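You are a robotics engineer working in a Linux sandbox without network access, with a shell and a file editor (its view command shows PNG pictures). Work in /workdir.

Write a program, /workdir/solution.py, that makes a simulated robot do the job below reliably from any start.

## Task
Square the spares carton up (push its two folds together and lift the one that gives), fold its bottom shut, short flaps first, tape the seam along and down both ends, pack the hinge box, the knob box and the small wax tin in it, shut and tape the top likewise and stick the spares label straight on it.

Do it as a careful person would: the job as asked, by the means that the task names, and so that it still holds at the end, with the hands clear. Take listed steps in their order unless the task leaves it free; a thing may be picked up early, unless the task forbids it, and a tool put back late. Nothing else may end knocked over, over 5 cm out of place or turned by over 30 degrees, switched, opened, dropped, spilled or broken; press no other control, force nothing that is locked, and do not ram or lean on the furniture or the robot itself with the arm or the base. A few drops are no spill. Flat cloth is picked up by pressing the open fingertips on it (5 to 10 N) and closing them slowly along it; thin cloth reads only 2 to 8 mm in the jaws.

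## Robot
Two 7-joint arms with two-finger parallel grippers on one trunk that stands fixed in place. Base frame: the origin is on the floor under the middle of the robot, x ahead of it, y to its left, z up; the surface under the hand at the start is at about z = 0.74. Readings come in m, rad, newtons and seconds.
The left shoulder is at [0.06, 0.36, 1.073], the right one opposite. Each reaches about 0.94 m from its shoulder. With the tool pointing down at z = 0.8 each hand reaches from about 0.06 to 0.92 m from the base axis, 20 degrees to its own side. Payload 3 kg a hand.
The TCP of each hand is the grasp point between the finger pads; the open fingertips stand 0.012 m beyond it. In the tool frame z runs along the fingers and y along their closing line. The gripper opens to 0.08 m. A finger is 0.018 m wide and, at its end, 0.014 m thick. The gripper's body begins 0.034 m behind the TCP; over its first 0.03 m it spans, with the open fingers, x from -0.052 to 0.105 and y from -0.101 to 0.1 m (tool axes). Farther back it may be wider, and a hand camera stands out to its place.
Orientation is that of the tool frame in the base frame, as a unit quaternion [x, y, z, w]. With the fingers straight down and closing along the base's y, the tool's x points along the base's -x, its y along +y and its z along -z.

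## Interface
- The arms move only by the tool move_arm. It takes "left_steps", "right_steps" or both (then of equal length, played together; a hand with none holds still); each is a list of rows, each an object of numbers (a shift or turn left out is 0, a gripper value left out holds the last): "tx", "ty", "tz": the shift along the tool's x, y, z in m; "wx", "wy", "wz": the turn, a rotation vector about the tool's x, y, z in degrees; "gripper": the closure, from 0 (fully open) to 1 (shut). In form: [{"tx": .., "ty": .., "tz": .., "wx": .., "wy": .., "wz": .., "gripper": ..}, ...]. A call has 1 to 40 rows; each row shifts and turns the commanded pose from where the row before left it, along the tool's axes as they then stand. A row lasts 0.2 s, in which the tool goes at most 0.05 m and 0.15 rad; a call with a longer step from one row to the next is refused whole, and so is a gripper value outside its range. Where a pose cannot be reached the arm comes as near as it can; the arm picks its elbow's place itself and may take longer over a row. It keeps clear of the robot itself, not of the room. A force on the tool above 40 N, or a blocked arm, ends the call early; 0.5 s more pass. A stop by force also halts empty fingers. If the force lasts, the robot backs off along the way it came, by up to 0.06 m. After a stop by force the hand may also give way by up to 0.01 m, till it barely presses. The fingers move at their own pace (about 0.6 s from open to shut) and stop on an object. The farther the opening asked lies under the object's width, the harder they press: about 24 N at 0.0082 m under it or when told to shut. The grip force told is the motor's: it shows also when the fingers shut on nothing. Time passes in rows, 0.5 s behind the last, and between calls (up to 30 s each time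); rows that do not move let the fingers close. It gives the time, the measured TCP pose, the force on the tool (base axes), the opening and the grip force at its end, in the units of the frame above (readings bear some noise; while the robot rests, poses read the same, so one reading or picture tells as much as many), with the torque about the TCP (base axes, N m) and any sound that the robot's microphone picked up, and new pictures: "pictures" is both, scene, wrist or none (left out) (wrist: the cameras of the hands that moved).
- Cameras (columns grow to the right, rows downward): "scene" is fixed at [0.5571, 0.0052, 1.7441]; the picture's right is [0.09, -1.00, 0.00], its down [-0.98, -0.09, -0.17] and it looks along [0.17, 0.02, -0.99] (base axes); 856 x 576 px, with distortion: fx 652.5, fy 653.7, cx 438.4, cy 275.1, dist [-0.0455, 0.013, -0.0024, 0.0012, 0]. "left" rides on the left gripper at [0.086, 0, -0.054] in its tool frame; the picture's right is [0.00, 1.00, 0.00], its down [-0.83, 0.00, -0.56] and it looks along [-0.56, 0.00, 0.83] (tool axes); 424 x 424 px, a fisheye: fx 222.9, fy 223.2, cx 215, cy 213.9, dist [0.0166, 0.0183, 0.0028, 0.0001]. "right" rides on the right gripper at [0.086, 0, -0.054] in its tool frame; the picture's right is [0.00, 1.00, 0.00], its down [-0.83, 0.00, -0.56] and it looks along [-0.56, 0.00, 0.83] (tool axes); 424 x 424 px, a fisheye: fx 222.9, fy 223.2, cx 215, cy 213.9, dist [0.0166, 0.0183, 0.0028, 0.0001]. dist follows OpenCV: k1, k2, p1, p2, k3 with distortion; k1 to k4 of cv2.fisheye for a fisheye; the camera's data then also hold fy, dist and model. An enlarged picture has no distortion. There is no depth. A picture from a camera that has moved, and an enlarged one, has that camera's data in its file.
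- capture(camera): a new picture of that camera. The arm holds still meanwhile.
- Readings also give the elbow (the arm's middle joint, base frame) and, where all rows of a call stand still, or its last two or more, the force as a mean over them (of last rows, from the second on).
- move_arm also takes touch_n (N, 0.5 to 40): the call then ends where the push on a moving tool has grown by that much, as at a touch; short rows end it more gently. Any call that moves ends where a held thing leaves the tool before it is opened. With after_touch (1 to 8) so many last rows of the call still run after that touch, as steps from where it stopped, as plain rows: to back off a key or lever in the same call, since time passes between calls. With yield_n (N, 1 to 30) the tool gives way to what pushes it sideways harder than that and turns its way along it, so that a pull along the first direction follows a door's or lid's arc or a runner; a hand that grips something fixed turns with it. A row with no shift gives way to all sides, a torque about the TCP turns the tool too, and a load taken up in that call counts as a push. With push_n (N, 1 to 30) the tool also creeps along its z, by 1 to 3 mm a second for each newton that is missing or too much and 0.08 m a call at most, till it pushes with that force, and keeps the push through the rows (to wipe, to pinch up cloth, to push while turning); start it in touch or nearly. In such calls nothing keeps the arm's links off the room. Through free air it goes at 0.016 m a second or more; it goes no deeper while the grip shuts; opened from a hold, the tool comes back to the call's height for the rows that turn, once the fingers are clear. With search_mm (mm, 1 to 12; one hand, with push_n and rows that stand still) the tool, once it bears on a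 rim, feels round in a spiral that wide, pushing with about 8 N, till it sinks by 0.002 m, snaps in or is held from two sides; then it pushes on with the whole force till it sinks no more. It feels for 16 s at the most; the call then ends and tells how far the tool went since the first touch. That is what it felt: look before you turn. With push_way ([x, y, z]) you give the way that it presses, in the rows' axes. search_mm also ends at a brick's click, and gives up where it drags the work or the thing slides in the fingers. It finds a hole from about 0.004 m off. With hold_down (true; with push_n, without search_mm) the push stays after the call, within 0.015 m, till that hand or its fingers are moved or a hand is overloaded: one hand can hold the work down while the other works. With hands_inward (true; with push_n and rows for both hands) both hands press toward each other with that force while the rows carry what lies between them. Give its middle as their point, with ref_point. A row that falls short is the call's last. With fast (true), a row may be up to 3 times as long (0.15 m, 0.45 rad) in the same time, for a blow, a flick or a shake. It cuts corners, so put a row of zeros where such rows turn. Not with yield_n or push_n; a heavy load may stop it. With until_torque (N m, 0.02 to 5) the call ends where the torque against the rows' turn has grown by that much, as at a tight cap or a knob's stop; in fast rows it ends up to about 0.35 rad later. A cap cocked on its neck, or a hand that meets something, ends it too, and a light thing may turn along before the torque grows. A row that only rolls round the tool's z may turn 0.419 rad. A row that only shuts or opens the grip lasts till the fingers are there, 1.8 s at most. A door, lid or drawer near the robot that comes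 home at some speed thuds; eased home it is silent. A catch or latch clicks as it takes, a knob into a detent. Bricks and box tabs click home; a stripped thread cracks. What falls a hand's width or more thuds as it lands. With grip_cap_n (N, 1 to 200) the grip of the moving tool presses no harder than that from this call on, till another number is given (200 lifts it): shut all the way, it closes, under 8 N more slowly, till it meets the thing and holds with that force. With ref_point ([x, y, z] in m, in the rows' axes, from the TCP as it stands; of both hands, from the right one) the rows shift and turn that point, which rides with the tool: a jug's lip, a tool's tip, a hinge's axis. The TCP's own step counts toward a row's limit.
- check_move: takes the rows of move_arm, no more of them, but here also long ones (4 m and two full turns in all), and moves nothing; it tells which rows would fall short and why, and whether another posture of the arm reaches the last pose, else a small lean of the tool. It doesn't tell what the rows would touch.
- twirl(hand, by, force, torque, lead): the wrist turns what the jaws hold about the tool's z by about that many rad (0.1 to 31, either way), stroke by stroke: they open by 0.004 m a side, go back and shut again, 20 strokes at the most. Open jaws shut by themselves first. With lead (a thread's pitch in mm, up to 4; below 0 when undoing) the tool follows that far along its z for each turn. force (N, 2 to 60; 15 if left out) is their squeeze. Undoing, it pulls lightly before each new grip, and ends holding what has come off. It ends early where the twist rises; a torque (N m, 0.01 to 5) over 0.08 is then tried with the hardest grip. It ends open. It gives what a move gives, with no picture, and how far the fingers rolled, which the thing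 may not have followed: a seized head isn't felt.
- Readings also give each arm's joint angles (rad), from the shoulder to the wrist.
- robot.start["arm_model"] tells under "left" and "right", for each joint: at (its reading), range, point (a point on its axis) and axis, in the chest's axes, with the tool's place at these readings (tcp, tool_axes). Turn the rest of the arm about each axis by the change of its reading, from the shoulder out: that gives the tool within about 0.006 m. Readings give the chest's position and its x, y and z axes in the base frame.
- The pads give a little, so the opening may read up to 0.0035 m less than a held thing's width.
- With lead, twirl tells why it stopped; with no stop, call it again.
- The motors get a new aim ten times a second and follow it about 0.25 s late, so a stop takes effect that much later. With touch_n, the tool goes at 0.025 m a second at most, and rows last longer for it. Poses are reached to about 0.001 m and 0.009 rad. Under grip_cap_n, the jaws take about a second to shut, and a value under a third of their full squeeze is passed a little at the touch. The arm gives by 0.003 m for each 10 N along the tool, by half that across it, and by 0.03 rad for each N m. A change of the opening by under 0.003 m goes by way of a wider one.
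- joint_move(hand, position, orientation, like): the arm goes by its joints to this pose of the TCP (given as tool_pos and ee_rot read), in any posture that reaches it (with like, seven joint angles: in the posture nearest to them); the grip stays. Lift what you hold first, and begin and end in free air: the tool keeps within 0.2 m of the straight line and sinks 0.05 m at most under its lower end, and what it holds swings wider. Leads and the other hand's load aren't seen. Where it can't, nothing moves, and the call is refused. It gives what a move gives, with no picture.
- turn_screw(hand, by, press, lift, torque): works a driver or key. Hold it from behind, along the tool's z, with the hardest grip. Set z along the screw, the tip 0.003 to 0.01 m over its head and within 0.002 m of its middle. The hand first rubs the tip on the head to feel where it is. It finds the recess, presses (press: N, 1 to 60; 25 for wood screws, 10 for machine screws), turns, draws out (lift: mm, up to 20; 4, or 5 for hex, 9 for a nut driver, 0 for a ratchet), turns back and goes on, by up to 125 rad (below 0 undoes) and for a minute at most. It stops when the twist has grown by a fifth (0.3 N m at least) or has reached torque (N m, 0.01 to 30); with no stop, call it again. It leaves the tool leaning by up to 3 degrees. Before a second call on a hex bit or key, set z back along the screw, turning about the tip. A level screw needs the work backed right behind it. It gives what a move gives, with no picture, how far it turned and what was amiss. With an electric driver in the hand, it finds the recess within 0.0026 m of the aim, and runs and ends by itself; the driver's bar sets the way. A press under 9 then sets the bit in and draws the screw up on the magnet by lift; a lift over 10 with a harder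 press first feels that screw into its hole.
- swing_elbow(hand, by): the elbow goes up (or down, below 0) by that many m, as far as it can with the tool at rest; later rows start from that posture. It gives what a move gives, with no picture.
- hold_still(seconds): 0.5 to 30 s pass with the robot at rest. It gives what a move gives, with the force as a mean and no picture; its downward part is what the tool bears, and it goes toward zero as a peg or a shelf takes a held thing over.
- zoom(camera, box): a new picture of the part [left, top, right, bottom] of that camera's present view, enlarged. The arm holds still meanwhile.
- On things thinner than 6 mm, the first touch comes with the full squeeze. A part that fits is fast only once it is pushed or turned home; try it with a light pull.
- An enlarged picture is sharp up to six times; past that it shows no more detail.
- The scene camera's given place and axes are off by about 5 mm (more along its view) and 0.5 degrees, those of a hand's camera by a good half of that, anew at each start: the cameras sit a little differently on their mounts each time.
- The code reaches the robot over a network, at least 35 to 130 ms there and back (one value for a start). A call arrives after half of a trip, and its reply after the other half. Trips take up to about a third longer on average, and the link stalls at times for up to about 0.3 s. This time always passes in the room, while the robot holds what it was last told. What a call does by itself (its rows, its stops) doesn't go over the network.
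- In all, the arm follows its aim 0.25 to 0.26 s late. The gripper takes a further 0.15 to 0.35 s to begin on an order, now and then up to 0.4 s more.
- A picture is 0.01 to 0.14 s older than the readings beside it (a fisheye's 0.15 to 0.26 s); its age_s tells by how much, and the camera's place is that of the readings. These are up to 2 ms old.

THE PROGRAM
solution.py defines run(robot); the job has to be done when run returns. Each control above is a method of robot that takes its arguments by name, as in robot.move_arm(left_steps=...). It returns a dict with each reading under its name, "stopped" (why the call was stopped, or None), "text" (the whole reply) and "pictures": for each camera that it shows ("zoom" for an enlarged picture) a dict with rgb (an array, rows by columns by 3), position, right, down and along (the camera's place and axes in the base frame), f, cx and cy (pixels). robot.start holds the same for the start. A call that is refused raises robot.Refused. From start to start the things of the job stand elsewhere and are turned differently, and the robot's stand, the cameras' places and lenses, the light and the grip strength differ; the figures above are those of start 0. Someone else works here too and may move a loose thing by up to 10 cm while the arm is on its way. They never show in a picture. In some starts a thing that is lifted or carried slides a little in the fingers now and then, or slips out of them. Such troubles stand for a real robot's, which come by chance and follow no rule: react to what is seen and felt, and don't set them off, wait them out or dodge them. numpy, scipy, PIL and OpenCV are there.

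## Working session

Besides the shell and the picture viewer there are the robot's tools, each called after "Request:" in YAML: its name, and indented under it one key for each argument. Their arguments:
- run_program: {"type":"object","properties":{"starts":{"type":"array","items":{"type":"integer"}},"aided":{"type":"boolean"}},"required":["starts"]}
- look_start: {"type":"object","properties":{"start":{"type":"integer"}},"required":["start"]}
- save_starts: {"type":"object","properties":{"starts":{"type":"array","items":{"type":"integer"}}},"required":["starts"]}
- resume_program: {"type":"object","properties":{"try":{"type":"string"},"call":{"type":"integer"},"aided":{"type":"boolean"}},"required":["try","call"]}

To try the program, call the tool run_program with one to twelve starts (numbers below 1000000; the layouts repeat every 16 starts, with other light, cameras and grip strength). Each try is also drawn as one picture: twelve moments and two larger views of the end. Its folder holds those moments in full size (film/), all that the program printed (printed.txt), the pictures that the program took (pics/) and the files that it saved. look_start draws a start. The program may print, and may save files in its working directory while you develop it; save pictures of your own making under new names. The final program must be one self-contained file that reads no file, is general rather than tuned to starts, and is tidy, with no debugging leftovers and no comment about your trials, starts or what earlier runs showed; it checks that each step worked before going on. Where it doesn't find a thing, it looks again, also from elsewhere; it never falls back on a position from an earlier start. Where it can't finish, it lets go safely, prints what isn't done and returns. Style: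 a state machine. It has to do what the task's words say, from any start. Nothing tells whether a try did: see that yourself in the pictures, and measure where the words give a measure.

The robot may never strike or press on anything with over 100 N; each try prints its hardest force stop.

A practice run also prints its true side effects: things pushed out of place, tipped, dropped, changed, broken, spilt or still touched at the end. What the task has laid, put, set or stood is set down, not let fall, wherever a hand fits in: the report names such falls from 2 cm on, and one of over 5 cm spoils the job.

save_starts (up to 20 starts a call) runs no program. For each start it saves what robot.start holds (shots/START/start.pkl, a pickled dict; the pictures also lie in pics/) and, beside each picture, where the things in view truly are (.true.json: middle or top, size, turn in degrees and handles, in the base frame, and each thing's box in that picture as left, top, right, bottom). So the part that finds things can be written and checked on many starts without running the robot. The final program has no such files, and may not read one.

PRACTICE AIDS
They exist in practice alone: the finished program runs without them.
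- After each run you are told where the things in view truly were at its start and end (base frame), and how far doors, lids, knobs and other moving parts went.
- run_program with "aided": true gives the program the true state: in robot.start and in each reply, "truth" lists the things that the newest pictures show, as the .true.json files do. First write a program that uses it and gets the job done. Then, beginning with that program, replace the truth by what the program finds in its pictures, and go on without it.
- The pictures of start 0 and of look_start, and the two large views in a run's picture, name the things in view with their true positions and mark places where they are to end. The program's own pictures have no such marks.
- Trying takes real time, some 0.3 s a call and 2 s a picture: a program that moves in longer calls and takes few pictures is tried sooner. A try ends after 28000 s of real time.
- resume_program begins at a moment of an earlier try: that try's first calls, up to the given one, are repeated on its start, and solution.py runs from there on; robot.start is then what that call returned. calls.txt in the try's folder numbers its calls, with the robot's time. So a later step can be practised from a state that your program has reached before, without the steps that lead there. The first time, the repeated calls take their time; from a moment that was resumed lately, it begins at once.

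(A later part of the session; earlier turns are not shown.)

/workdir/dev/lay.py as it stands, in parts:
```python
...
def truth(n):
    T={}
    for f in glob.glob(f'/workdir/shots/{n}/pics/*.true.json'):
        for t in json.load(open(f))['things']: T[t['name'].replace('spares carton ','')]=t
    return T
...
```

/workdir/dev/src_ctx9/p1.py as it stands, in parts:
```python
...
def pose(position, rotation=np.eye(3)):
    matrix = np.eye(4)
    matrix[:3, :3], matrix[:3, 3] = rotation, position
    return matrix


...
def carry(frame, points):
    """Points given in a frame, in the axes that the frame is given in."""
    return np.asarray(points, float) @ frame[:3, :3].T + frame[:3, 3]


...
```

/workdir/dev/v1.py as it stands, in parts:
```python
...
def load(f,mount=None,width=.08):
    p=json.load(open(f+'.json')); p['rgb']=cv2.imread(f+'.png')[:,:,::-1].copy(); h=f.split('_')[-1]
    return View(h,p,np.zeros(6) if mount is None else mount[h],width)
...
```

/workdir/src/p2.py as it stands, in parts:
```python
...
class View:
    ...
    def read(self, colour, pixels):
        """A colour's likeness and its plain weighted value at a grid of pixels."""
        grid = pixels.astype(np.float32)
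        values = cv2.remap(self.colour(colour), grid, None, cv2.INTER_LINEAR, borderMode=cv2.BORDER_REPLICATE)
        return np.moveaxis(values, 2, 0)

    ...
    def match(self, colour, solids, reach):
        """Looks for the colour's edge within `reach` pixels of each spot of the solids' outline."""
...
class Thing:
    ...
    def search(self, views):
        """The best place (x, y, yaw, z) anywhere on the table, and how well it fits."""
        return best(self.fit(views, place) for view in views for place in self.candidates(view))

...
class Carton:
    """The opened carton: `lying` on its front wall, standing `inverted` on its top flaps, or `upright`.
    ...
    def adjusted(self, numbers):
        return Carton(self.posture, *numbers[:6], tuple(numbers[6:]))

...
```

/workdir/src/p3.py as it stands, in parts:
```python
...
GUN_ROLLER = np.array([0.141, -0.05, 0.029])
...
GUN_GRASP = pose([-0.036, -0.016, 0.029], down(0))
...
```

Request:
run_program:
  starts: [256,257,258,261,262,263,264,266]
  aided: true

```text
start 256: the program ran to its end; ended at 881 s after 359 calls; force stops 0; side effects: none; picture: runs/047_start256/film.png
truly, at the start (base frame, m): hinge box middle [0.613, 0.335, 0.755], turned 121.0 degrees; spares carton inside top [0.677, 0.153, 0.823], turned -107.0 degrees; knob box middle [0.754, 0.341, 0.758], turned 162.0 degrees; small wax tin middle [0.837, -0.102, 0.757], turned 72.0 degrees; spares label middle [0.828, -0.288, 0.815], turned -80.0 degrees; spares carton left bottom flap middle [0.645, 0.195, 0.748], turned to 0.0 degrees (shut 90.0, open 0.0); spares carton front bottom flap middle [0.632, 0.167, 0.742], turned to 0.0 degrees (shut 90.0, open 0.0); spares carton right bottom flap middle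 [0.582, -0.016, 0.745], turned to -0.0 degrees (shut 90.0, open 0.0); red tape gun middle [0.639, -0.333, 0.769], turned 92.0 degrees; spares carton back bottom flap middle [0.586, 0.014, 0.751], turned to 0.0 degrees (shut 90.0, open 0.0); spares carton right wall middle [0.665, -0.042, 0.745], turned to 2.0 degrees (shut 90.0, open 0.0); spares carton left wall middle [0.728, 0.169, 0.748], turned to 2.0 degrees (shut 90.0, open 0.0); spares carton back wall middle [0.674, -0.013, 0.751], turned to 178.0 degrees (shut 90.0, open 0.0); spares carton right top flap middle [0.749, -0.066, 0.745], turned to -0.0 degrees (shut 90.0, open 0.0); spares carton back top flap middle [0.761, -0.039, 0.751], turned to 0.0 degrees (shut 90.0, open 0.0); spares carton left top flap middle [0.812, 0.144, 0.748], turned to 0.0 degrees (shut 90.0, open 0.0)
truly, at the end (base frame, m): spares carton middle [0.607, -0.069, 0.871], turned -15.0 degrees; hinge box middle [0.627, 0.418, 0.755], turned 128.0 degrees; spares carton inside top [0.628, 0.01, 0.916], turned -15.0 degrees; knob box middle [0.769, 0.398, 0.758], turned 167.0 degrees; small wax tin middle [0.693, 0.522, 0.757], turned 113.0 degrees; spares label middle [0.828, -0.288, 0.815], turned -80.0 degrees; spares carton back bottom flap middle [0.645, 0.048, 0.922], turned to 90.3 degrees (shut 90.0, open 0.0); spares carton left bottom flap middle [0.562, 0.026, 0.918], turned to 90.0 degrees (shut 90.0, open 0.0); spares carton front bottom flap middle [0.617, -0.029, 0.922], turned to 90.3 degrees (shut 90.0, open 0.0); spares carton right bottom flap middle [0.7, -0.007, 0.918], turned to 90.0 degrees (shut 90.0, open 0.0); spares carton back wall middle [0.655, 0.088, 0.871], turned to 92.4 degrees (shut 90.0,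 open 0.0); spares carton left wall middle [0.523, 0.039, 0.871], turned to 87.6 degrees (shut 90.0, open 0.0); spares carton right wall middle [0.739, -0.019, 0.871], turned to 87.6 degrees (shut 90.0, open 0.0); spares carton back top flap middle [0.655, 0.088, 0.78], turned to -0.5 degrees (shut 90.0, open 0.0); spares carton left top flap middle [0.522, 0.039, 0.784], turned to -0.9 degrees (shut 90.0, open 0.0); red tape gun middle [0.633, -0.331, 0.769], turned 98.0 degrees
truly, parts that move: spares carton left bottom flap turns from 90 (shut) to 0 (open) degrees: 0 at the start, 0 to 126 on the way, 90 at the end; spares carton front bottom flap turns from 90 (shut) to 0 (open) degrees: 0 at the start, -10.2 to 90.3 on the way, 90.3 at the end; spares carton right bottom flap turns from 90 (shut) to 0 (open) degrees: -0 at the start, -0 to 124.8 on the way, 90 at the end; spares carton back bottom flap turns from 90 (shut) to 0 (open) degrees: 0 at the start, -63.8 to 90.3 on the way, 90.3 at the end; spares carton right wall turns from 90 (shut) to 0 (open) degrees: 2 at the start, 2 to 135 on the way, 87.6 at the end; spares carton left wall turns from 90 (shut) to 0 (open) degrees: 2 at the start, 2 to 135 on the way, 87.6 at the end; spares carton back wall turns from 90 (shut) to 0 (open) degrees: 178 at the start, 45 to 178 on the way, 92.4 at the end; spares carton right top flap turns from 90 (shut) to 0 (open) degrees: -0 at the start, -0 to 1.2 on the way, 0.8 at the end
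clear_space: the fingers missed the hinge box
clear_space: the small wax tin is not where it was
stand_up: the fingers missed the flap
stand_up: the fingers missed the flap
tape_far_end: the tape did not run
tape_far_end: the tape did not run
tape_far_end: the tape did not run
tape_seam: the tape tore
tape_far_end: the tape did not run
tape_far_end: the tape did not run
Not done: tape the bottom, pack the carton, fold the top shut, tape the top, stick the label on.

start 257: the program ran to its end; ended at 383 s after 169 calls; force stops 6, the hardest at 40 N; side effects: none; picture: runs/047_start257/film.png
truly, at the start (base frame, m): spares carton middle [0.695, -0.113, 0.742], turned -73.0 degrees; hinge box middle [0.743, 0.159, 0.755], turned 119.0 degrees; spares carton inside top [0.653, -0.126, 0.823], turned -73.0 degrees; knob box middle [0.575, 0.068, 0.758], turned 6.0 degrees; small wax tin middle [0.898, 0.132, 0.757], turned -172.0 degrees; spares label middle [0.885, -0.467, 0.815], turned -94.0 degrees; spares carton back bottom flap middle [0.656, -0.293, 0.751], turned to 0.0 degrees (shut 90.0, open 0.0); spares carton right bottom flap middle [0.669, -0.32, 0.745], turned to -0.0 degrees (shut 90.0, open 0.0); red tape gun middle [0.666, -0.535, 0.769], turned 65.0 degrees; spares carton back wall middle [0.743, -0.265, 0.751], turned to 178.0 degrees (shut 90.0, open 0.0); spares carton right wall middle [0.752, -0.294, 0.745], turned to 2.0 degrees (shut 90.0, open 0.0); spares carton front bottom flap middle [0.608, -0.14, 0.742], turned to 0.0 degrees (shut 90.0, open 0.0); spares carton left bottom flap middle [0.603, -0.11, 0.748], turned to 0.0 degrees (shut 90.0, open 0.0); spares carton left wall middle [0.686, -0.084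, 0.748], turned to 2.0 degrees (shut 90.0, open 0.0); spares carton left top flap middle [0.77, -0.058, 0.748], turned to 0.0 degrees (shut 90.0, open 0.0); spares carton back top flap middle [0.831, -0.238, 0.751], turned to 0.0 degrees (shut 90.0, open 0.0)
truly, at the end (base frame, m): spares carton middle [0.637, -0.134, 0.871], turned 0.0 degrees; hinge box middle [0.745, 0.257, 0.755], turned 126.0 degrees; spares carton inside top [0.636, -0.052, 0.916], turned 0.0 degrees; knob box middle [0.594, 0.256, 0.758], turned 24.0 degrees; small wax tin middle [0.817, 0.357, 0.757], turned -157.0 degrees; spares label middle [0.885, -0.467, 0.815], turned -94.0 degrees; spares carton front bottom flap middle [0.636, -0.101, 0.947], turned to 53.1 degrees (shut 90.0, open 0.0); label feeder middle [0.911, -0.469, 0.777], turned -94.0 degrees; spares carton right bottom flap middle [0.711, -0.05, 0.919], turned to 88.8 degrees (shut 90.0, open 0.0); spares carton left bottom flap middle [0.568, -0.054, 0.919], turned to 88.8 degrees (shut 90.0, open 0.0)
truly, parts that move: spares carton back bottom flap turns from 90 (shut) to 0 (open) degrees: 0 at the start, -60.8 to 90.3 on the way, 53.1 at the end; spares carton right bottom flap turns from 90 (shut) to 0 (open) degrees: -0 at the start, -0 to 127 on the way, 88.8 at the end; spares carton back wall turns from 90 (shut) to 0 (open) degrees: 178 at the start, 45 to 178 on the way, 92.4 at the end; spares carton right wall turns from 90 (shut) to 0 (open) degrees: 2 at the start, 2 to 135 on the way, 87.6 at the end; spares carton front bottom flap turns from 90 (shut) to 0 (open) degrees: 0 at the start, -9.5 to 90.3 on the way, 53.1 at the end; spares carton left bottom flap turns from 90 (shut) to 0 (open)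 degrees: 0 at the start, 0 to 124.9 on the way, 88.8 at the end; spares carton left wall turns from 90 (shut) to 0 (open) degrees: 2 at the start, 2 to 135 on the way, 87.6 at the end; spares carton left top flap turns from 90 (shut) to 0 (open) degrees: 0 at the start, -1.4 to 0 on the way, -1.2 at the end
fetch_gun: the arm stopped in row 6 (right hand): the force on the tool passed its limit at 40 N (the readings are from after the stop); the commanded pose is now the measured one
take_stock: the arm stopped in row 8 (left hand): the force on the tool passed its limit at 40 N (the readings are from after the stop); the commanded pose is now the measured one
take_stock: the arm stopped in row 8 (left hand): the force on the tool passed its limit at 40 N (the readings are from after the stop); the commanded pose is now the measured one
take_stock: the arm stopped in row 8 (left hand): the force on the tool passed its limit at 40 N (the readings are from after the stop); the commanded pose is now the measured one
take_stock: the arm stopped in row 7 (left hand): the force on the tool passed its limit at 40 N (the readings are from after the stop); the commanded pose is now the measured one
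take_stock: the arm stopped in row 7 (left hand): the force on the tool passed its limit at 40 N (the readings are from after the stop); the commanded pose is now the measured one
Not done: tape the bottom, pack the carton, fold the top shut, tape the top, stick the label on.

start 258: the program ran to its end; ended at 1062 s after 427 calls; force stops 0; side effects: none; picture: runs/047_start258/film.png
truly, at the start (base frame, m): hinge box middle [0.819, 0.532, 0.755], turned 165.0 degrees; spares carton inside top [0.593, 0.238, 0.823], turned -79.0 degrees; knob box middle [0.64, 0.465, 0.758], turned 95.0 degrees; small wax tin middle [0.909, 0.137, 0.757], turned 179.0 degrees; spares label middle [0.787, -0.238, 0.815], turned -95.0 degrees; spares carton back bottom flap middle [0.576, 0.072, 0.751], turned to 0.0 degrees (shut 90.0, open 0.0); spares carton right bottom flap middle [0.586, 0.043, 0.745], turned to -0.0 degrees (shut 90.0, open 0.0); spares carton back wall middle [0.666, 0.089, 0.751], turned to 178.0 degrees (shut 90.0, open 0.0); spares carton right wall middle [0.672, 0.059, 0.745], turned to 2.0 degrees (shut 90.0, open 0.0); spares carton front bottom flap middle [0.547, 0.229, 0.742], turned to 0.0 degrees (shut 90.0, open 0.0); spares carton left bottom flap middle [0.545, 0.26, 0.748], turned to 0.0 degrees (shut 90.0, open 0.0); spares carton right top flap middle [0.758, 0.076, 0.745], turned to -0.0 degrees (shut 90.0, open 0.0); spares carton back top flap middle [0.756, 0.106, 0.751], turned to 0.0 degrees (shut 90.0, open 0.0); spares carton left wall middle [0.631, 0.276, 0.748], turned to 2.0 degrees (shut 90.0, open 0.0); red tape gun middle [0.65, -0.315, 0.769], turned 94.0 degrees; spares carton front top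 flap middle [0.726, 0.263, 0.742], turned to 0.0 degrees (shut 90.0, open 0.0)
truly, at the end (base frame, m): spares carton middle [0.642, -0.038, 0.792], turned 169.0 degrees; spares label middle [0.655, 0.004, 0.845], turned -100.0 degrees; spares carton front top flap middle [0.649, 0.002, 0.843], turned to 90.2 degrees (shut 90.0, open 0.0); red tape gun middle [0.644, -0.314, 0.769], turned 97.0 degrees; spares carton right top flap middle [0.584, 0.058, 0.839], turned to 89.9 degrees (shut 90.0, open 0.0); spares carton left top flap middle [0.723, 0.028, 0.839], turned to 89.9 degrees (shut 90.0, open 0.0); spares carton back top flap middle [0.658, 0.084, 0.843], turned to 90.1 degrees (shut 90.0, open 0.0); spares carton right wall middle [0.544, 0.064, 0.792], turned to 87.6 degrees (shut 90.0, open 0.0); label feeder middle [0.813, -0.24, 0.777], turned -95.0 degrees; spares carton left wall middle [0.764, 0.022, 0.792], turned to 87.6 degrees (shut 90.0, open 0.0)
truly, parts that move: spares carton back bottom flap turns from 90 (shut) to 0 (open) degrees: 0 at the start, -61.8 to 90.3 on the way, 90 at the end; spares carton right bottom flap turns from 90 (shut) to 0 (open) degrees: -0 at the start, -0 to 126 on the way, 89.7 at the end; spares carton back wall turns from 90 (shut) to 0 (open) degrees: 178 at the start, 45 to 178 on the way, 92.4 at the end; spares carton right wall turns from 90 (shut) to 0 (open) degrees: 2 at the start, 2 to 135 on the way, 87.6 at the end; spares carton front bottom flap turns from 90 (shut) to 0 (open) degrees: 0 at the start, -9.4 to 90.3 on the way, 90 at the end; spares carton left bottom flap turns from 90 (shut) to 0 (open) degrees: 0 at the start, 0 to 128.4 on the way, 89.7 at the end; spares carton right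 top flap turns from 90 (shut) to 0 (open) degrees: -0 at the start, -1.6 to 127.9 on the way, 89.9 at the end; spares carton back top flap turns from 90 (shut) to 0 (open) degrees: 0 at the start, -60.8 to 90.3 on the way, 90.1 at the end
pack: the fingers missed the small wax tin
tape_far_end: the tape did not run
press_label: the right hand fell short of its aim
while letting go: the right hand fell short of its aim
The carton is packed, shut and labelled.

start 261: the program ran to its end; ended at 684 s after 285 calls; force stops 0; side effects: sp carton is still touched; sp carton back is still touched; sp carton back top is still touched; sp carton front top is still touched; sp carton right top is still touched; picture: runs/047_start261/film.png
truly, at the start (base frame, m): spares carton middle [0.691, 0.095, 0.742], turned -83.0 degrees; hinge box middle [0.897, 0.145, 0.755], turned -113.0 degrees; spares carton inside top [0.647, 0.089, 0.823], turned -83.0 degrees; knob box middle [0.699, 0.306, 0.758], turned 179.0 degrees; small wax tin middle [0.914, 0.37, 0.757], turned 154.0 degrees; spares label middle [0.84, -0.263, 0.815], turned -113.0 degrees; spares carton back bottom flap middle [0.62, -0.076, 0.751], turned to 0.0 degrees (shut 90.0, open 0.0); spares carton back wall middle [0.711, -0.064, 0.751], turned to 178.0 degrees (shut 90.0, open 0.0); spares carton front bottom flap middle [0.6, 0.083, 0.742], turned to 0.0 degrees (shut 90.0, open 0.0); spares carton left bottom flap middle [0.601, 0.113, 0.748], turned to 0.0 degrees (shut 90.0, open 0.0); spares carton left wall middle [0.687, 0.124, 0.748], turned to 2.0 degrees (shut 90.0, open 0.0); spares carton back top flap middle [0.802, -0.053, 0.751], turned to 0.0 degrees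 (shut 90.0, open 0.0); red tape gun middle [0.65, -0.374, 0.769], turned 78.0 degrees; spares carton left top flap middle [0.774, 0.135, 0.748], turned to 0.0 degrees (shut 90.0, open 0.0); spares carton front top flap middle [0.782, 0.106, 0.742], turned to 0.0 degrees (shut 90.0, open 0.0); label feeder middle [0.864, -0.273, 0.777], turned -113.0 degrees
truly, at the end (base frame, m): spares carton middle [0.532, 0.088, 1.159], turned -129.0 degrees; hinge box middle [0.492, 0.176, 1.079], turned -38.0 degrees; spares carton inside top [0.489, 0.118, 1.082], turned -129.0 degrees; knob box middle [0.408, 0.084, 1.084], turned 142.0 degrees; small wax tin middle [0.695, 0.443, 0.757], turned 161.0 degrees; spares label middle [0.84, -0.263, 0.815], turned -113.0 degrees; spares carton front bottom flap middle [0.52, 0.094, 1.095], turned to 89.7 degrees (shut 90.0, open 0.0); spares carton back bottom flap middle [0.458, 0.134, 1.058], turned to 89.2 degrees (shut 90.0, open 0.0); spares carton left bottom flap middle [0.533, 0.17, 1.078], turned to 89.7 degrees (shut 90.0, open 0.0); spares carton right bottom flap middle [0.442, 0.06, 1.082], turned to 89.7 degrees (shut 90.0, open 0.0); spares carton back wall middle [0.412, 0.172, 1.085], turned to 92.4 degrees (shut 90.0, open 0.0); spares carton right wall middle [0.402, 0.043, 1.126], turned to 87.6 degrees (shut 90.0, open 0.0); spares carton left wall middle [0.542, 0.217, 1.117], turned to 87.6 degrees (shut 90.0, open 0.0); spares carton front top flap middle [0.502, 0.116, 1.24], turned to -1.4 degrees (shut 90.0, open 0.0); spares carton left top flap middle [0.513, 0.245, 1.195], turned to -1.0 degrees (shut 90.0, open 0.0); spares carton right top flap middle [0.372, 0.068, 1.204], turned to -3.0 degrees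 (shut 90.0, open 0.0)
truly, parts that move: spares carton back bottom flap turns from 90 (shut) to 0 (open) degrees: 0 at the start, -62.4 to 90.3 on the way, 89.2 at the end; spares carton back wall turns from 90 (shut) to 0 (open) degrees: 178 at the start, 45 to 178 on the way, 92.4 at the end; spares carton front bottom flap turns from 90 (shut) to 0 (open) degrees: 0 at the start, -9.6 to 90.3 on the way, 89.7 at the end; spares carton left bottom flap turns from 90 (shut) to 0 (open) degrees: 0 at the start, 0 to 128.4 on the way, 89.7 at the end; spares carton left wall turns from 90 (shut) to 0 (open) degrees: 2 at the start, 2 to 135 on the way, 87.6 at the end; spares carton back top flap turns from 90 (shut) to 0 (open) degrees: 0 at the start, -60.7 to 3.2 on the way, -28.3 at the end; spares carton left top flap turns from 90 (shut) to 0 (open) degrees: 0 at the start, -1.3 to 0 on the way, -1 at the end; spares carton front top flap turns from 90 (shut) to 0 (open) degrees: 0 at the start, -9.9 to 2.9 on the way, -1.4 at the end
make_room: the carton is not as it should be
take_stock: the carton is not as it should be
take_stock: the carton is not as it should be
take_stock: the carton is not as it should be
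take_stock: the carton is not as it should be
take_stock: the carton is not as it should be
Not done: pack the carton, fold the top shut, tape the top, stick the label on.

start 262: the program ran to its end; ended at 1117 s after 452 calls; force stops 0; side effects: none; picture: runs/047_start262/film.png
truly, at the start (base frame, m): hinge box middle [0.748, 0.357, 0.755], turned 94.0 degrees; spares carton inside top [0.681, 0.062, 0.823], turned -103.0 degrees; knob box middle [0.737, 0.23, 0.758], turned -12.0 degrees; small wax tin middle [0.896, 0.216, 0.757], turned 48.0 degrees; spares label middle [0.913, -0.335, 0.815], turned -75.0 degrees; spares carton right bottom flap middle [0.595, -0.113, 0.745], turned to -0.0 degrees (shut 90.0, open 0.0); spares carton back bottom flap middle [0.598, -0.083, 0.751], turned to 0.0 degrees (shut 90.0, open 0.0); spares carton back wall middle [0.687, -0.104, 0.751], turned to 178.0 degrees (shut 90.0, open 0.0); spares carton back top flap middle [0.776, -0.125, 0.751], turned to 0.0 degrees (shut 90.0, open 0.0); spares carton left bottom flap middle [0.646, 0.101, 0.748], turned to 0.0 degrees (shut 90.0, open 0.0); spares carton front bottom flap middle [0.636, 0.073, 0.742], turned to 0.0 degrees (shut 90.0, open 0.0); red tape gun middle [0.748, -0.384, 0.769], turned 82.0 degrees; spares carton left wall middle [0.731, 0.081, 0.748], turned to 2.0 degrees (shut 90.0, open 0.0); spares carton front top flap middle [0.813, 0.03, 0.742], turned to 0.0 degrees (shut 90.0, open 0.0); spares carton left top flap middle [0.816, 0.06, 0.748], turned to 0.0 degrees (shut 90.0, open 0.0)
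truly, at the end (base frame, m): spares carton middle [0.648, -0.078, 0.792], turned -179.0 degrees; spares label middle [0.645, -0.037, 0.845], turned -89.0 degrees; spares carton front top flap middle [0.647, -0.037, 0.843], turned to 90.2 degrees (shut 90.0, open 0.0); red tape gun middle [0.747, -0.383, 0.769], turned 84.0 degrees; spares carton right top flap middle [0.572, 0.004, 0.839], turned to 89.9 degrees (shut 90.0, open 0.0); spares carton back top flap middle [0.639, 0.045, 0.843], turned to 90.1 degrees (shut 90.0, open 0.0); spares carton back wall middle [0.638, 0.086, 0.792], turned to 92.4 degrees (shut 90.0, open 0.0); spares carton right wall middle [0.531, 0.001, 0.792], turned to 87.6 degrees (shut 90.0, open 0.0); spares carton left top flap middle [0.714, 0.004, 0.839], turned to 89.9 degrees (shut 90.0, open 0.0)
truly, parts that move: spares carton right bottom flap turns from 90 (shut) to 0 (open) degrees: -0 at the start, -0 to 126 on the way, 89.7 at the end; spares carton back bottom flap turns from 90 (shut) to 0 (open) degrees: 0 at the start, -60.5 to 90.3 on the way, 90 at the end; spares carton back wall turns from 90 (shut) to 0 (open) degrees: 178 at the start, 45 to 178 on the way, 92.4 at the end; spares carton back top flap turns from 90 (shut) to 0 (open) degrees: 0 at the start, -62.3 to 90.3 on the way, 90.1 at the end; spares carton left bottom flap turns from 90 (shut) to 0 (open) degrees: 0 at the start, 0 to 125.3 on the way, 89.7 at the end; spares carton front bottom flap turns from 90 (shut) to 0 (open) degrees: 0 at the start, -8.8 to 90.3 on the way, 90 at the end; spares carton left wall turns from 90 (shut) to 0 (open) degrees: 2 at the start, 2 to 135 on the way, 87.6 at the end; spares carton front top flap turns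 from 90 (shut) to 0 (open) degrees: 0 at the start, -10.3 to 90.3 on the way, 90.2 at the end
clear_space: the arm stopped in row 8 (left hand): the held thing left the tool; the commanded pose is now the measured one
clear_space: the arm stopped in row 7 (left hand): the held thing left the tool; the commanded pose is now the measured one
pack: the fingers missed the small wax tin
press_label: the right hand fell short of its aim
while letting go: the right hand fell short of its aim
The carton is packed, shut and labelled.

start 263: the program ran to its end; ended at 1063 s after 417 calls; force stops 0; side effects: none; picture: runs/047_start263/film.png
truly, at the start (base frame, m): hinge box middle [0.602, 0.423, 0.755], turned -70.0 degrees; spares carton inside top [0.629, 0.088, 0.823], turned -84.0 degrees; knob box middle [0.7, 0.307, 0.758], turned -149.0 degrees; small wax tin middle [0.777, 0.436, 0.757], turned -105.0 degrees; spares label middle [0.825, -0.278, 0.815], turned -61.0 degrees; spares carton back bottom flap middle [0.601, -0.076, 0.751], turned to 0.0 degrees (shut 90.0, open 0.0); spares carton right bottom flap middle [0.608, -0.106, 0.745], turned to -0.0 degrees (shut 90.0, open 0.0); spares carton front bottom flap middle [0.583, 0.083, 0.742], turned to 0.0 degrees (shut 90.0, open 0.0); spares carton left bottom flap middle [0.583, 0.113, 0.748], turned to 0.0 degrees (shut 90.0, open 0.0); spares carton back wall middle [0.692, -0.066, 0.751], turned to 178.0 degrees (shut 90.0, open 0.0); spares carton right wall middle [0.695, -0.096, 0.745], turned to 2.0 degrees (shut 90.0, open 0.0)
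truly, at the end (base frame, m): spares carton middle [0.644, -0.063, 0.792], turned 180.0 degrees; spares label middle [0.643, -0.023, 0.845], turned -90.0 degrees; red tape gun middle [0.607, -0.343, 0.769], turned 87.0 degrees; spares carton front top flap middle [0.644, -0.022, 0.843], turned to 90.2 degrees (shut 90.0, open 0.0); spares carton right top flap middle [0.569, 0.02, 0.839], turned to 89.9 degrees (shut 90.0, open 0.0); spares carton left top flap middle [0.712, 0.017, 0.839], turned to 89.9 degrees (shut 90.0, open 0.0); spares carton right wall middle [0.529, 0.019, 0.792], turned to 87.6 degrees (shut 90.0, open 0.0); spares carton back top flap middle [0.637, 0.06, 0.843], turned to 90.1 degrees (shut 90.0, open 0.0); spares carton back wall middle [0.637, 0.1, 0.792], turned to 92.4 degrees (shut 90.0, open 0.0); label feeder middle [0.847, -0.265, 0.777], turned -61.0 degrees
truly, parts that move: spares carton back bottom flap turns from 90 (shut) to 0 (open) degrees: 0 at the start, -62.4 to 90.3 on the way, 90 at the end; spares carton right bottom flap turns from 90 (shut) to 0 (open) degrees: -0 at the start, -0 to 125.4 on the way, 89.7 at the end; spares carton front bottom flap turns from 90 (shut) to 0 (open) degrees: 0 at the start, -9.2 to 90.3 on the way, 90 at the end; spares carton left bottom flap turns from 90 (shut) to 0 (open) degrees: 0 at the start, 0 to 126.5 on the way, 89.7 at the end; spares carton back wall turns from 90 (shut) to 0 (open) degrees: 178 at the start, 45 to 178 on the way, 92.4 at the end; spares carton right wall turns from 90 (shut) to 0 (open) degrees: 2 at the start, 2 to 135 on the way, 87.6 at the end; spares carton left wall turns from 90 (shut) to 0 (open) degrees: 2 at the start, 2 to 135 on the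 way, 87.6 at the end; spares carton left top flap turns from 90 (shut) to 0 (open) degrees: 0 at the start, -1.4 to 126.6 on the way, 89.9 at the end
tape_far_end: the tape did not run
tape_far_end: the tape did not run
press_label: the right hand fell short of its aim
while letting go: the right hand fell short of its aim
The carton is packed, shut and labelled.

start 264: the program ran to its end; ended at 1248 s after 501 calls; force stops 0; side effects: none; picture: runs/047_start264/film.png
truly, at the start (base frame, m): spares carton middle [0.732, -0.072, 0.742], turned -94.0 degrees; hinge box middle [0.777, 0.135, 0.755], turned 109.0 degrees; spares carton inside top [0.688, -0.069, 0.823], turned -94.0 degrees; knob box middle [0.681, 0.134, 0.758], turned 74.0 degrees; small wax tin middle [0.581, 0.279, 0.757], turned 45.0 degrees; spares label middle [0.874, -0.389, 0.815], turned -94.0 degrees; spares carton back bottom flap middle [0.629, -0.225, 0.751], turned to 0.0 degrees (shut 90.0, open 0.0); spares carton right bottom flap middle [0.631, -0.255, 0.745], turned to -0.0 degrees (shut 90.0, open 0.0); spares carton left bottom flap middle [0.647, -0.035, 0.748], turned to 0.0 degrees (shut 90.0, open 0.0); spares carton front bottom flap middle [0.641, -0.065, 0.742], turned to 0.0 degrees (shut 90.0, open 0.0); spares carton back wall middle [0.72, -0.231, 0.751], turned to 178.0 degrees (shut 90.0, open 0.0); spares carton right wall middle [0.718, -0.262, 0.745], turned to 2.0 degrees (shut 90.0, open 0.0); spares carton left wall middle [0.734, -0.042, 0.748], turned to 2.0 degrees (shut 90.0, open 0.0); spares carton left top flap middle [0.822, -0.048, 0.748], turned to 0.0 degrees (shut 90.0, open 0.0)
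truly, at the end (base frame, m): spares carton middle [0.644, -0.134, 0.792], turned -180.0 degrees; spares label middle [0.634, -0.094, 0.845], turned -90.0 degrees; spares carton front top flap middle [0.644, -0.093, 0.843], turned to 90.2 degrees (shut 90.0, open 0.0); spares carton back top flap middle [0.639, -0.011, 0.843], turned to 90.1 degrees (shut 90.0, open 0.0); red tape gun middle [0.709, -0.573, 0.769], turned 101.0 degrees; spares carton back wall middle [0.639, 0.03, 0.792], turned to 91.7 degrees (shut 90.0, open 0.0); spares carton right top flap middle [0.57, -0.051, 0.839], turned to 89.9 degrees (shut 90.0, open 0.0); spares carton right wall middle [0.529, -0.052, 0.792], turned to 88.3 degrees (shut 90.0, open 0.0)
truly, parts that move: spares carton back bottom flap turns from 90 (shut) to 0 (open) degrees: 0 at the start, -62 to 90.3 on the way, 90 at the end; spares carton right bottom flap turns from 90 (shut) to 0 (open) degrees: -0 at the start, -0 to 127.3 on the way, 89.7 at the end; spares carton left bottom flap turns from 90 (shut) to 0 (open) degrees: 0 at the start, 0 to 124.9 on the way, 89.7 at the end; spares carton front bottom flap turns from 90 (shut) to 0 (open) degrees: 0 at the start, -8 to 90.3 on the way, 90 at the end; spares carton back wall turns from 90 (shut) to 0 (open) degrees: 178 at the start, 45 to 178 on the way, 91.7 at the end; spares carton right wall turns from 90 (shut) to 0 (open) degrees: 2 at the start, 2 to 135 on the way, 88.3 at the end; spares carton left wall turns from 90 (shut) to 0 (open) degrees: 2 at the start, 2 to 135 on the way, 88.3 at the end; spares carton left top flap turns from 90 (shut) to 0 (open) degrees: 0 at the start, -1.5 to 127.3 on the way, 89.9 at the end
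tape_far_end: the tape did not run
tape_far_end: the tape did not run
pack: the arm stopped in row 9 (left hand): the held thing left the tool; the commanded pose is now the measured one
pack: the fingers missed the small wax tin
press_label: the right hand fell short of its aim
while letting go: the right hand fell short of its aim
The carton is packed, shut and labelled.

start 266: the program ran to its end; ended at 887 s after 365 calls; force stops 0; side effects: none; picture: runs/047_start266/film.png
truly, at the start (base frame, m): spares carton middle [0.746, -0.039, 0.742], turned -96.0 degrees; hinge box middle [0.821, 0.309, 0.755], turned -148.0 degrees; spares carton inside top [0.701, -0.034, 0.823], turned -96.0 degrees; knob box middle [0.654, 0.216, 0.758], turned -137.0 degrees; small wax tin middle [0.759, 0.197, 0.757], turned -66.0 degrees; spares label middle [0.786, -0.421, 0.815], turned -72.0 degrees; spares carton back bottom flap middle [0.637, -0.188, 0.751], turned to 0.0 degrees (shut 90.0, open 0.0); spares carton back wall middle [0.728, -0.198, 0.751], turned to 178.0 degrees (shut 90.0, open 0.0); spares carton front bottom flap middle [0.655, -0.029, 0.742], turned to 0.0 degrees (shut 90.0, open 0.0); red tape gun middle [0.619, -0.496, 0.769], turned 79.0 degrees; spares carton left bottom flap middle [0.662, 0.001, 0.748], turned to 0.0 degrees (shut 90.0, open 0.0); spares carton back top flap middle [0.819, -0.208, 0.751], turned to 0.0 degrees (shut 90.0, open 0.0); spares carton left wall middle [0.749, -0.009, 0.748], turned to 2.0 degrees (shut 90.0, open 0.0); label feeder middle [0.81, -0.413, 0.777], turned -72.0 degrees; spares carton front top flap middle [0.837, -0.049, 0.742], turned to 0.0 degrees (shut 90.0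, open 0.0); spares carton left top flap middle [0.836, -0.019, 0.748], turned to 0.0 degrees (shut 90.0, open 0.0)
truly, at the end (base frame, m): spares carton middle [0.645, -0.134, 0.792], turned -180.0 degrees; spares label middle [0.643, -0.094, 0.845], turned -90.0 degrees; red tape gun middle [0.615, -0.497, 0.769], turned 80.0 degrees; spares carton back top flap middle [0.638, -0.011, 0.843], turned to 90.1 degrees (shut 90.0, open 0.0); spares carton front top flap middle [0.645, -0.094, 0.843], turned to 90.2 degrees (shut 90.0, open 0.0); spares carton back wall middle [0.638, 0.029, 0.792], turned to 92.4 degrees (shut 90.0, open 0.0); label feeder middle [0.81, -0.413, 0.777], turned -72.0 degrees; spares carton right top flap middle [0.57, -0.051, 0.839], turned to 89.9 degrees (shut 90.0, open 0.0); spares carton left top flap middle [0.713, -0.054, 0.839], turned to 89.9 degrees (shut 90.0, open 0.0)
truly, parts that move: spares carton back bottom flap turns from 90 (shut) to 0 (open) degrees: 0 at the start, -62.3 to 90.3 on the way, 90 at the end; spares carton back wall turns from 90 (shut) to 0 (open) degrees: 178 at the start, 45 to 178 on the way, 92.4 at the end; spares carton front bottom flap turns from 90 (shut) to 0 (open) degrees: 0 at the start, -8.5 to 90.3 on the way, 90 at the end; spares carton left bottom flap turns from 90 (shut) to 0 (open) degrees: 0 at the start, 0 to 125.8 on the way, 89.7 at the end; spares carton back top flap turns from 90 (shut) to 0 (open) degrees: 0 at the start, -60.2 to 90.3 on the way, 90.1 at the end; spares carton left wall turns from 90 (shut) to 0 (open) degrees: 2 at the start, 2 to 135 on the way, 87.6 at the end; spares carton front top flap turns from 90 (shut) to 0 (open) degrees: 0 at the start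, -10.5 to 90.3 on the way, 90.2 at the end; spares carton left top flap turns from 90 (shut) to 0 (open) degrees: 0 at the start, -1.4 to 129.3 on the way, 89.9 at the end
press_label: the right hand fell short of its aim
while letting go: the right hand fell short of its aim
The carton is packed, shut and labelled.
```

```bash
cd /workdir
for r in 256 258 263 264 262; do echo == $r; grep -n "STATE tape_far_end" -A7 runs/047_start$r/log.txt | grep -v "STATE" | sed -E 's/\[left_still.*//; s/ +/ /g; s/^[0-9]+-//; s/:[0-9]+//g' | grep "push\|roll<tape_far\|tape_far_end R\|SETB" | cut -c1-125 | head -13; done
```

```text
== 256
 180 t415 push<meet<tape_far_end R[0.767 0.041 1.058] f[ 1.8 0.6 -4.4] w22.2 
 182 t420 roll<tape_far_end<logged R[0.753 0.044 1.127] f[-0.1 -0.1 -4.4] w22.2 
SETBACK tape_far_end: Setback('the tape did not run')
 212 t496 push<meet<tape_far_end R[ 0.764 -0.008 1.057] f[ 2.5 0.1 -3.5] w22.1 
 214 t501 roll<tape_far_end<logged R[ 0.751 -0.002 1.127] f[-0.6 -0.3 -5.3] w22.1 
SETBACK tape_far_end: Setback('the tape did not run')
 244 t578 push<meet<tape_far_end R[ 0.758 -0.017 1.058] f[ 2.8 -0.5 -4. ] w22.2 
 246 t583 roll<tape_far_end<logged R[ 0.744 -0.013 1.126] f[-0.9 -0.2 -4.3] w22.0 
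SETBACK tape_far_end: Setback('the tape did not run')
 277 t661 push<meet<tape_far_end R[ 0.753 -0.025 1.059] f[ 3.1 -1.1 -3.6] w21.9 
 279 t666 roll<tape_far_end<logged R[ 0.739 -0.019 1.126] f[ 0.5 -0.6 -4. ] w21.9 
 280 t671 push<meet<tape_far_end R[ 0.739 -0.02 1.115] f[-0.2 -0.4 -0.2] w21.9 HEARD rip 
 281 t673 roll<tape_far_end<logged R[ 0.702 -0.009 1.114] f[ 1.6 -0.6 5.3] w21.9 HEARD rip 
== 258
 114 t284 push<meet<tape_far_end R[0.766 0.072 1.055] f[ 1. -0.4 -4.3] w22.1 
 116 t289 roll<tape_far_end<logged R[0.75 0.073 1.127] f[-0.1 0.4 -4.6] w22.1 HEARD rip 
 117 t294 push<meet<tape_far_end R[0.75 0.073 1.115] f[ 1.2 -0.5 0.9] w22.1 HEARD rip 
 118 t296 roll<tape_far_end<logged R[0.712 0.072 1.115] f[ 0.1 -0.4 2.6] w22.1 HEARD rip 
 321 t796 push<meet<tape_far_end R[0.768 0.066 0.978] f[ 2.8 0.9 -3.6] w21.7 
 323 t802 roll<tape_far_end<logged R[0.752 0.068 1.047] f[-0.5 -0.2 -3.4] w21.7 
SETBACK tape_far_end: Setback('the tape did not run')
 353 t879 push<meet<tape_far_end R[0.779 0.02 0.978] f[ 1.8 -0.7 -4.9] w21.8 
 355 t884 roll<tape_far_end<logged R[0.765 0.023 1.047] f[-0.3 0.1 -3.9] w22.0 HEARD rip 
 356 t888 push<meet<tape_far_end R[0.765 0.023 1.035] f[-0.1 0. -1.2] w22.0 HEARD rip 
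 357 t891 roll<tape_far_end<logged R[0.728 0.03 1.035] f[-0.1 -0.4 3.7] w22.0 HEARD rip 
== 263
 103 t260 push<meet<tape_far_end R[0.768 0.012 1.057] f[ 2. -0.4 -3.3] w21.9 
 105 t265 roll<tape_far_end<logged R[0.755 0.013 1.126] f[ 0.1 0.1 -4.2] w21.9 
SETBACK tape_far_end: Setback('the tape did not run')
 135 t341 push<meet<tape_far_end R[0.765 0.004 1.057] f[ 1.9 0.1 -3.7] w21.7 
 137 t346 roll<tape_far_end<logged R[0.752 0.004 1.126] f[ 0. -0.2 -4.1] w21.7 
 138 t351 push<meet<tape_far_end R[0.751 0.005 1.112] f[ 0.3 0.1 -1.1] w21.7 HEARD rip 
 139 t353 roll<tape_far_end<logged R[0.714 0.008 1.112] f[1.2 0.3 2.7] w21.7 HEARD rip 
 312 t792 push<meet<tape_far_end R[0.769 0.016 0.979] f[ 1.8 0.4 -3.7] w22.1 
 314 t797 roll<tape_far_end<logged R[0.754 0.018 1.048] f[ 0.9 -0.3 -3.6] w22.1 
SETBACK tape_far_end: Setback('the tape did not run')
 344 t875 push<meet<tape_far_end R[0.767 0.018 0.979] f[ 1.9 0.1 -3.4] w22.1 
 346 t880 roll<tape_far_end<logged R[0.753 0.018 1.048] f[ 0.3 0.1 -4.2] w22.1 HEARD rip 
 347 t884 push<meet<tape_far_end R[0.753 0.018 1.034] f[ 0.8 -0.7 -0.6] w22.1 HEARD rip 
== 264
 113 t281 push<meet<tape_far_end R[ 0.771 -0.056 1.058] f[-0.6 0.1 -4.8] w21.6 
 115 t286 roll<tape_far_end<logged R[ 0.752 -0.057 1.125] f[-0.2 -0.4 -4.8] w21.6 
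SETBACK tape_far_end: Setback('the tape did not run')
 145 t365 push<meet<tape_far_end R[ 0.769 -0.063 1.058] f[ 0.4 0.4 -4.6] w22.1 
 147 t370 roll<tape_far_end<logged R[ 0.751 -0.063 1.126] f[-0.2 0.5 -4.2] w22.1 
SETBACK tape_far_end: Setback('the tape did not run')
 178 t452 push<meet<tape_far_end R[ 0.763 -0.07 1.056] f[ 2.3 0.1 -3.1] w22.2 
 180 t457 roll<tape_far_end<logged R[ 0.749 -0.07 1.126] f[-0.9 -0.4 -3.5] w22.2 HEARD rip 
 181 t462 push<meet<tape_far_end R[ 0.748 -0.07 1.113] f[ 0. -0.7 -0.6] w22.2 HEARD rip 
 182 t464 roll<tape_far_end<logged R[ 0.711 -0.066 1.113] f[0.6 0.4 5.8] w22.2 HEARD rip 
 426 t1060 push<meet<tape_far_end R[ 0.768 -0.051 0.979] f[ 0.7 0.2 -4.7] w22.0 
 428 t1065 roll<tape_far_end<logged R[ 0.75 -0.05 1.046] f[-0.8 0.1 -4.3] w22.0 HEARD rip 
 429 t1070 push<meet<tape_far_end R[ 0.75 -0.05 1.034] f[-0.3 0. -1.2] w22.0 HEARD rip 
== 262
 141 t346 push<meet<tape_far_end R[0.763 0. 1.056] f[ 1.4 -0.4 -4.1] w22.1 
 143 t351 roll<tape_far_end<logged R[0.747 0.001 1.126] f[-0.5 0.1 -4.3] w22.1 HEARD rip 
 144 t356 push<meet<tape_far_end R[0.746 0. 1.113] f[ 0.4 0.8 -1.5] w22.1 HEARD rip 
 145 t358 roll<tape_far_end<logged R[0.709 0.001 1.113] f[1. 0.1 5. ] w22.1 HEARD rip 
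 378 t930 push<meet<tape_far_end R[0.771 0.008 0.978] f[ 3. -0.1 -4.5] w21.8 
 380 t935 roll<tape_far_end<logged R[0.756 0.009 1.047] f[ 0.2 -0.1 -3.5] w21.8 HEARD rip 
 381 t940 push<meet<tape_far_end R[0.756 0.009 1.035] f[ 0.7 0.5 -1.5] w21.8 HEARD rip 
 382 t942 roll<tape_far_end<logged R[0.719 0.008 1.035] f[0.9 0. 2.9] w21.8 HEARD rip 
```

```bash
cd /workdir; cat > dev/fe.py <<'E'
# fe.py GLOB.. : far wall passes
import sys,glob,re,pickle,ast
exec(''.join(open(f'/workdir/src/p{i}.py').read() for i in (1,2,3)))
np.set_printoptions(precision=1,suppress=True,linewidth=200)
def vec(l,k): 
    m=re.search(' '+k+r'\[([^\]]*)\]',l); return np.array(m[1].split(),float)
for d in sorted(f for g in sys.argv[1:] for f in glob.glob('/workdir/runs/'+g)):
    L=open(d+'/log.txt').read().splitlines(); T=pickle.load(open(d+'/truth.pkl','rb')); J={j[0]:j[2] for j in pickle.load(open(d+'/joints.pkl','rb'))}
    S={(r[0],r[1]):r for r in map(ast.literal_eval,open(d+'/states.txt'))}
    for i,l in enumerate(L):
        if l.startswith('STATE tape_far_end'):
            n=int(l.split()[4]); c=[v for k,v in S[n,'tape_far_end'][2][1] if k[1]=='carton'][0]; C=Carton(c[1],0,0,0).adjusted(c[2])
            I=[t for m,ts in T if m<n for t in ts if t['name']=='spares carton inside']
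            err=carry(np.linalg.inv(C.frame),I[-1]['top'])[:2]*1000 if I else 0
            o=f"{d[-3:]} {c[1][:3]} y{C.y:.2f} yaw{C.yaw:.0f} err{err}"
            for k in (1,2,3):
                ll=L[i+k]
                if not re.match(r'  \d+ t',ll): break
                j=J[int(ll.split()[0])]; H=pose(j['right_tool_pos'],Rotation.from_quat(j['right_ee_rot']).as_matrix())
                r=carry(np.linalg.inv(C.frame)@H@np.linalg.inv(GUN_GRASP),GUN_ROLLER)-C.top*Z
                o+=f" | {r*1000} f{vec(ll,'f')[0]:.1f}"+(' '+ll.split('HEARD')[1].split('[')[0].strip() if 'HEARD' in ll else '')
            w=re.search(r'w([\d.]+)',L[i+1].split(']')[2])[1]; g=[re.search(r' g(\d+)',x)[1] for x in L[:i] if 'pick_up' in x and re.search(r' g(\d+)',x)][-1]
            print(o,'w'+w,'g'+g)
E
python3 dev/fe.py '045*' '047*'
```

```text
228 inv y0.00 yaw-0 err[-2.1 -3.6] | [126.1  -0.2 -46.6] f1.5 | [125.5  -1.  -38.8] f4.7 rip | [107.    0.2  22.4] f0.1 rip w21.9 g41
228 upr y-0.00 yaw-0 err[3.  0.2] | [126.    0.2 -47.3] f2.0 | [125.    0.5 -39.8] f3.3 rip | [108.    0.2  22.2] f0.0 rip w22.0 g41
243 inv y-0.04 yaw-1 err[-3.3 -4.3] | [125.2  -2.5 -48.5] f0.4 | [124.5  -0.1 -39.2] f3.0 | [107.1   1.4  22.6] f-0.2 rip w21.8 g39
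243 upr y-0.05 yaw-0 err[2.9 0.4] | [125.7  -1.1 -46.4] f0.4 | [125.1  -1.9 -39. ] f4.8 rip | [108.2  -0.9  23.3] f-0.2 rip w21.9 g39
249 inv y-0.00 yaw-0 err[-2.  -2.9] | [126.8  -0.9 -46.3] f1.4 | [125.7  -0.7 -39.4] f3.9 rip | [107.9   0.1  22.2] f-0.3 rip w21.9 g34
249 upr y0.00 yaw0 err[ 3.9 -0.1] | [125.9   0.5 -45.8] f2.2 | [125.3   0.3 -40. ] f3.4 rip | [108.2   0.2  22.6] f0.2 rip w21.9 g34
252 inv y0.00 yaw-1 err[-1.8 -1.8] | [126.4  -0.9 -47.5] f1.6 | [126.1  -1.6 -37.3] f2.6 rip | [108.6  -0.6  22.9] f0.1 rip w21.9 g40
252 upr y0.00 yaw1 err[ 3.7 -0.8] | [125.8   0.9 -45.4] f0.4 | [125.2  -0.8 -38.8] f4.4 rip | [106.4  -1.3  22.9] f1.3 rip w21.7 g40
254 inv y0.04 yaw-1 err[-1.5 -2.2] | [128.   -2.4 -47.9] f1.8 | [127.1  -0.5 -38.5] f3.9 rip | [110.2   1.   22.7] f-0.2 rip w21.7 g34
254 upr y0.04 yaw0 err[3.6 0.4] | [126.4   0.4 -47.9] f2.0 | [125.4  -0.5 -39.4] f5.4 rip | [108.2   0.2  23. ] f0.1 rip w22.1 g34
256 inv y0.04 yaw-0 err[-2.2 -2.4] | [126.8  -0.8 -46.3] f1.8 | [125.8  -0.8 -38.6] f4.1 | [108.5   2.1  23. ] f-0.1 w22.2 g20
256 inv y0.02 yaw-11 err[-2.9 -1.5] | [126.   -2.3 -47.2] f2.5 | [123.7  -1.5 -40.5] f2.8 | [108.   -0.5  22.6] f-0.6 w22.1 g20
256 inv y0.01 yaw-14 err[-2.3 -1.9] | [125.9  -1.7 -46.2] f2.8 | [124.5  -0.8 -39. ] f3.9 | [107.7  -0.4  22.4] f-0.9 w22.2 g20
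256 inv y0.01 yaw-16 err[-2.8 -0.2] | [126.4  -1.8 -44.8] f3.1 | [124.3  -0.5 -39.4] f4.4 rip | [107.8   0.5  22.3] f0.5 w21.9 g20
256 inv y0.01 yaw-16 err[-2.9 -2.5] | [125.1  -2.7 -47. ] f1.2 | [121.7  -0.6 -38.6] f3.9 | [105.6   0.1  23.3] f0.9 w22.2 g20
256 inv y0.01 yaw-16 err[-2.8 -1. ] | [125.3  -1.3 -46.1] f2.1 | [124.9  -0.5 -38.3] f3.5 | [107.   -0.9  23.5] f0.1 w21.9 g20
258 inv y0.07 yaw1 err[-2.6 -2.1] | [126.8  -0.7 -48.7] f1.0 | [125.7  -0.9 -38.7] f4.1 rip | [108.8   0.8  22.6] f-0.1 rip w22.1 g30
258 upr y0.07 yaw1 err[ 3.2 -1.5] | [124.4  -2.  -46.8] f2.8 | [122.7  -0.1 -39.6] f2.7 | [106.1   0.4  21.9] f-0.5 w21.7 g31
258 upr y0.04 yaw-11 err[ 4.2 -0.9] | [126.5  -1.  -47.4] f1.8 | [125.3  -1.3 -38.9] f5.4 rip | [108.5  -0.4  22.2] f-0.3 rip w21.8 g30
261 inv y0.00 yaw-2 err[-3.1 -4.8] | [125.6   0.3 -47.6] f1.8 | [125.   -0.9 -38.3] f3.4 rip | [108.6  -0.2  23.3] f0.5 w21.9 g30
262 inv y0.00 yaw-0 err[-2.6 -5.1] | [126.5  -1.4 -48.4] f1.4 | [125.4  -1.  -39.1] f5.1 rip | [107.9   0.4  22.4] f-0.5 rip w22.1 g32
262 upr y0.01 yaw2 err[ 4.3 -0.6] | [126.5  -1.9 -47.1] f3.0 | [125.3  -1.8 -39.3] f4.2 rip | [107.8  -0.3  22.5] f0.2 rip w21.8 g33
263 inv y0.02 yaw-2 err[-2. -3.] | [127.5  -0.9 -46.8] f2.0 | [126.8  -0.5 -38.6] f3.1 | [109.4   0.2  22.4] f0.1 w21.9 g35
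263 inv y0.01 yaw-4 err[-2.8 -1.5] | [126.    0.8 -46.8] f1.9 | [125.4  -1.9 -39.6] f4.1 rip | [108.2  -1.3  22.2] f0.0 w21.7 g35
263 upr y0.02 yaw-0 err[2.  1.1] | [125.8  -1.8 -45.8] f1.8 | [124.9  -0.  -39.2] f3.1 | [109.6   0.   23. ] f0.9 w22.1 g34
263 upr y0.02 yaw0 err[3.1 1.3] | [125.4   0.2 -46.3] f1.9 | [124.9  -0.4 -39.4] f4.5 rip | [107.8  -0.2  23.1] f0.3 rip w22.1 g35
264 inv y-0.05 yaw-2 err[-1.5  2.5] | [126.4   1.2 -45.5] f-0.6 | [125.4  -1.3 -39.2] f3.9 | [108.7  -0.3  21.2] f-0.2 w21.6 g33
264 inv y-0.06 yaw-2 err[-2.5  1.9] | [125.5  -0.3 -45.6] f0.4 | [124.1  -2.3 -39.2] f4.0 | [107.1  -1.6  22. ] f-0.2 w22.1 g33
264 inv y-0.06 yaw-5 err[-1.8  0.8] | [125.1   1.2 -48.1] f2.3 | [124.9  -1.7 -38.6] f4.0 | [107.8   0.1  22.2] f-0.9 rip w22.2 g33
264 upr y-0.05 yaw-0 err[ 1.7 -1.5] | [124.9  -1.2 -46.3] f0.7 | [124.4  -0.2 -38.4] f4.4 rip | [108.   -0.9  21.5] f-0.8 rip w22.0 g34
266 inv y-0.05 yaw0 err[-0.3 -3.5] | [128.8  -0.8 -46.9] f1.9 | [128.3  -0.2 -39.8] f3.5 rip | [111.1   0.8  22.6] f0.2 rip w21.9 g39
266 upr y-0.05 yaw-0 err[ 4.6 -0.3] | [127.8  -1.7 -45.8] f2.1 | [126.9   0.7 -39.7] f3.8 rip | [110.7   0.2  21.7] f-0.1 rip w22.0 g38
```

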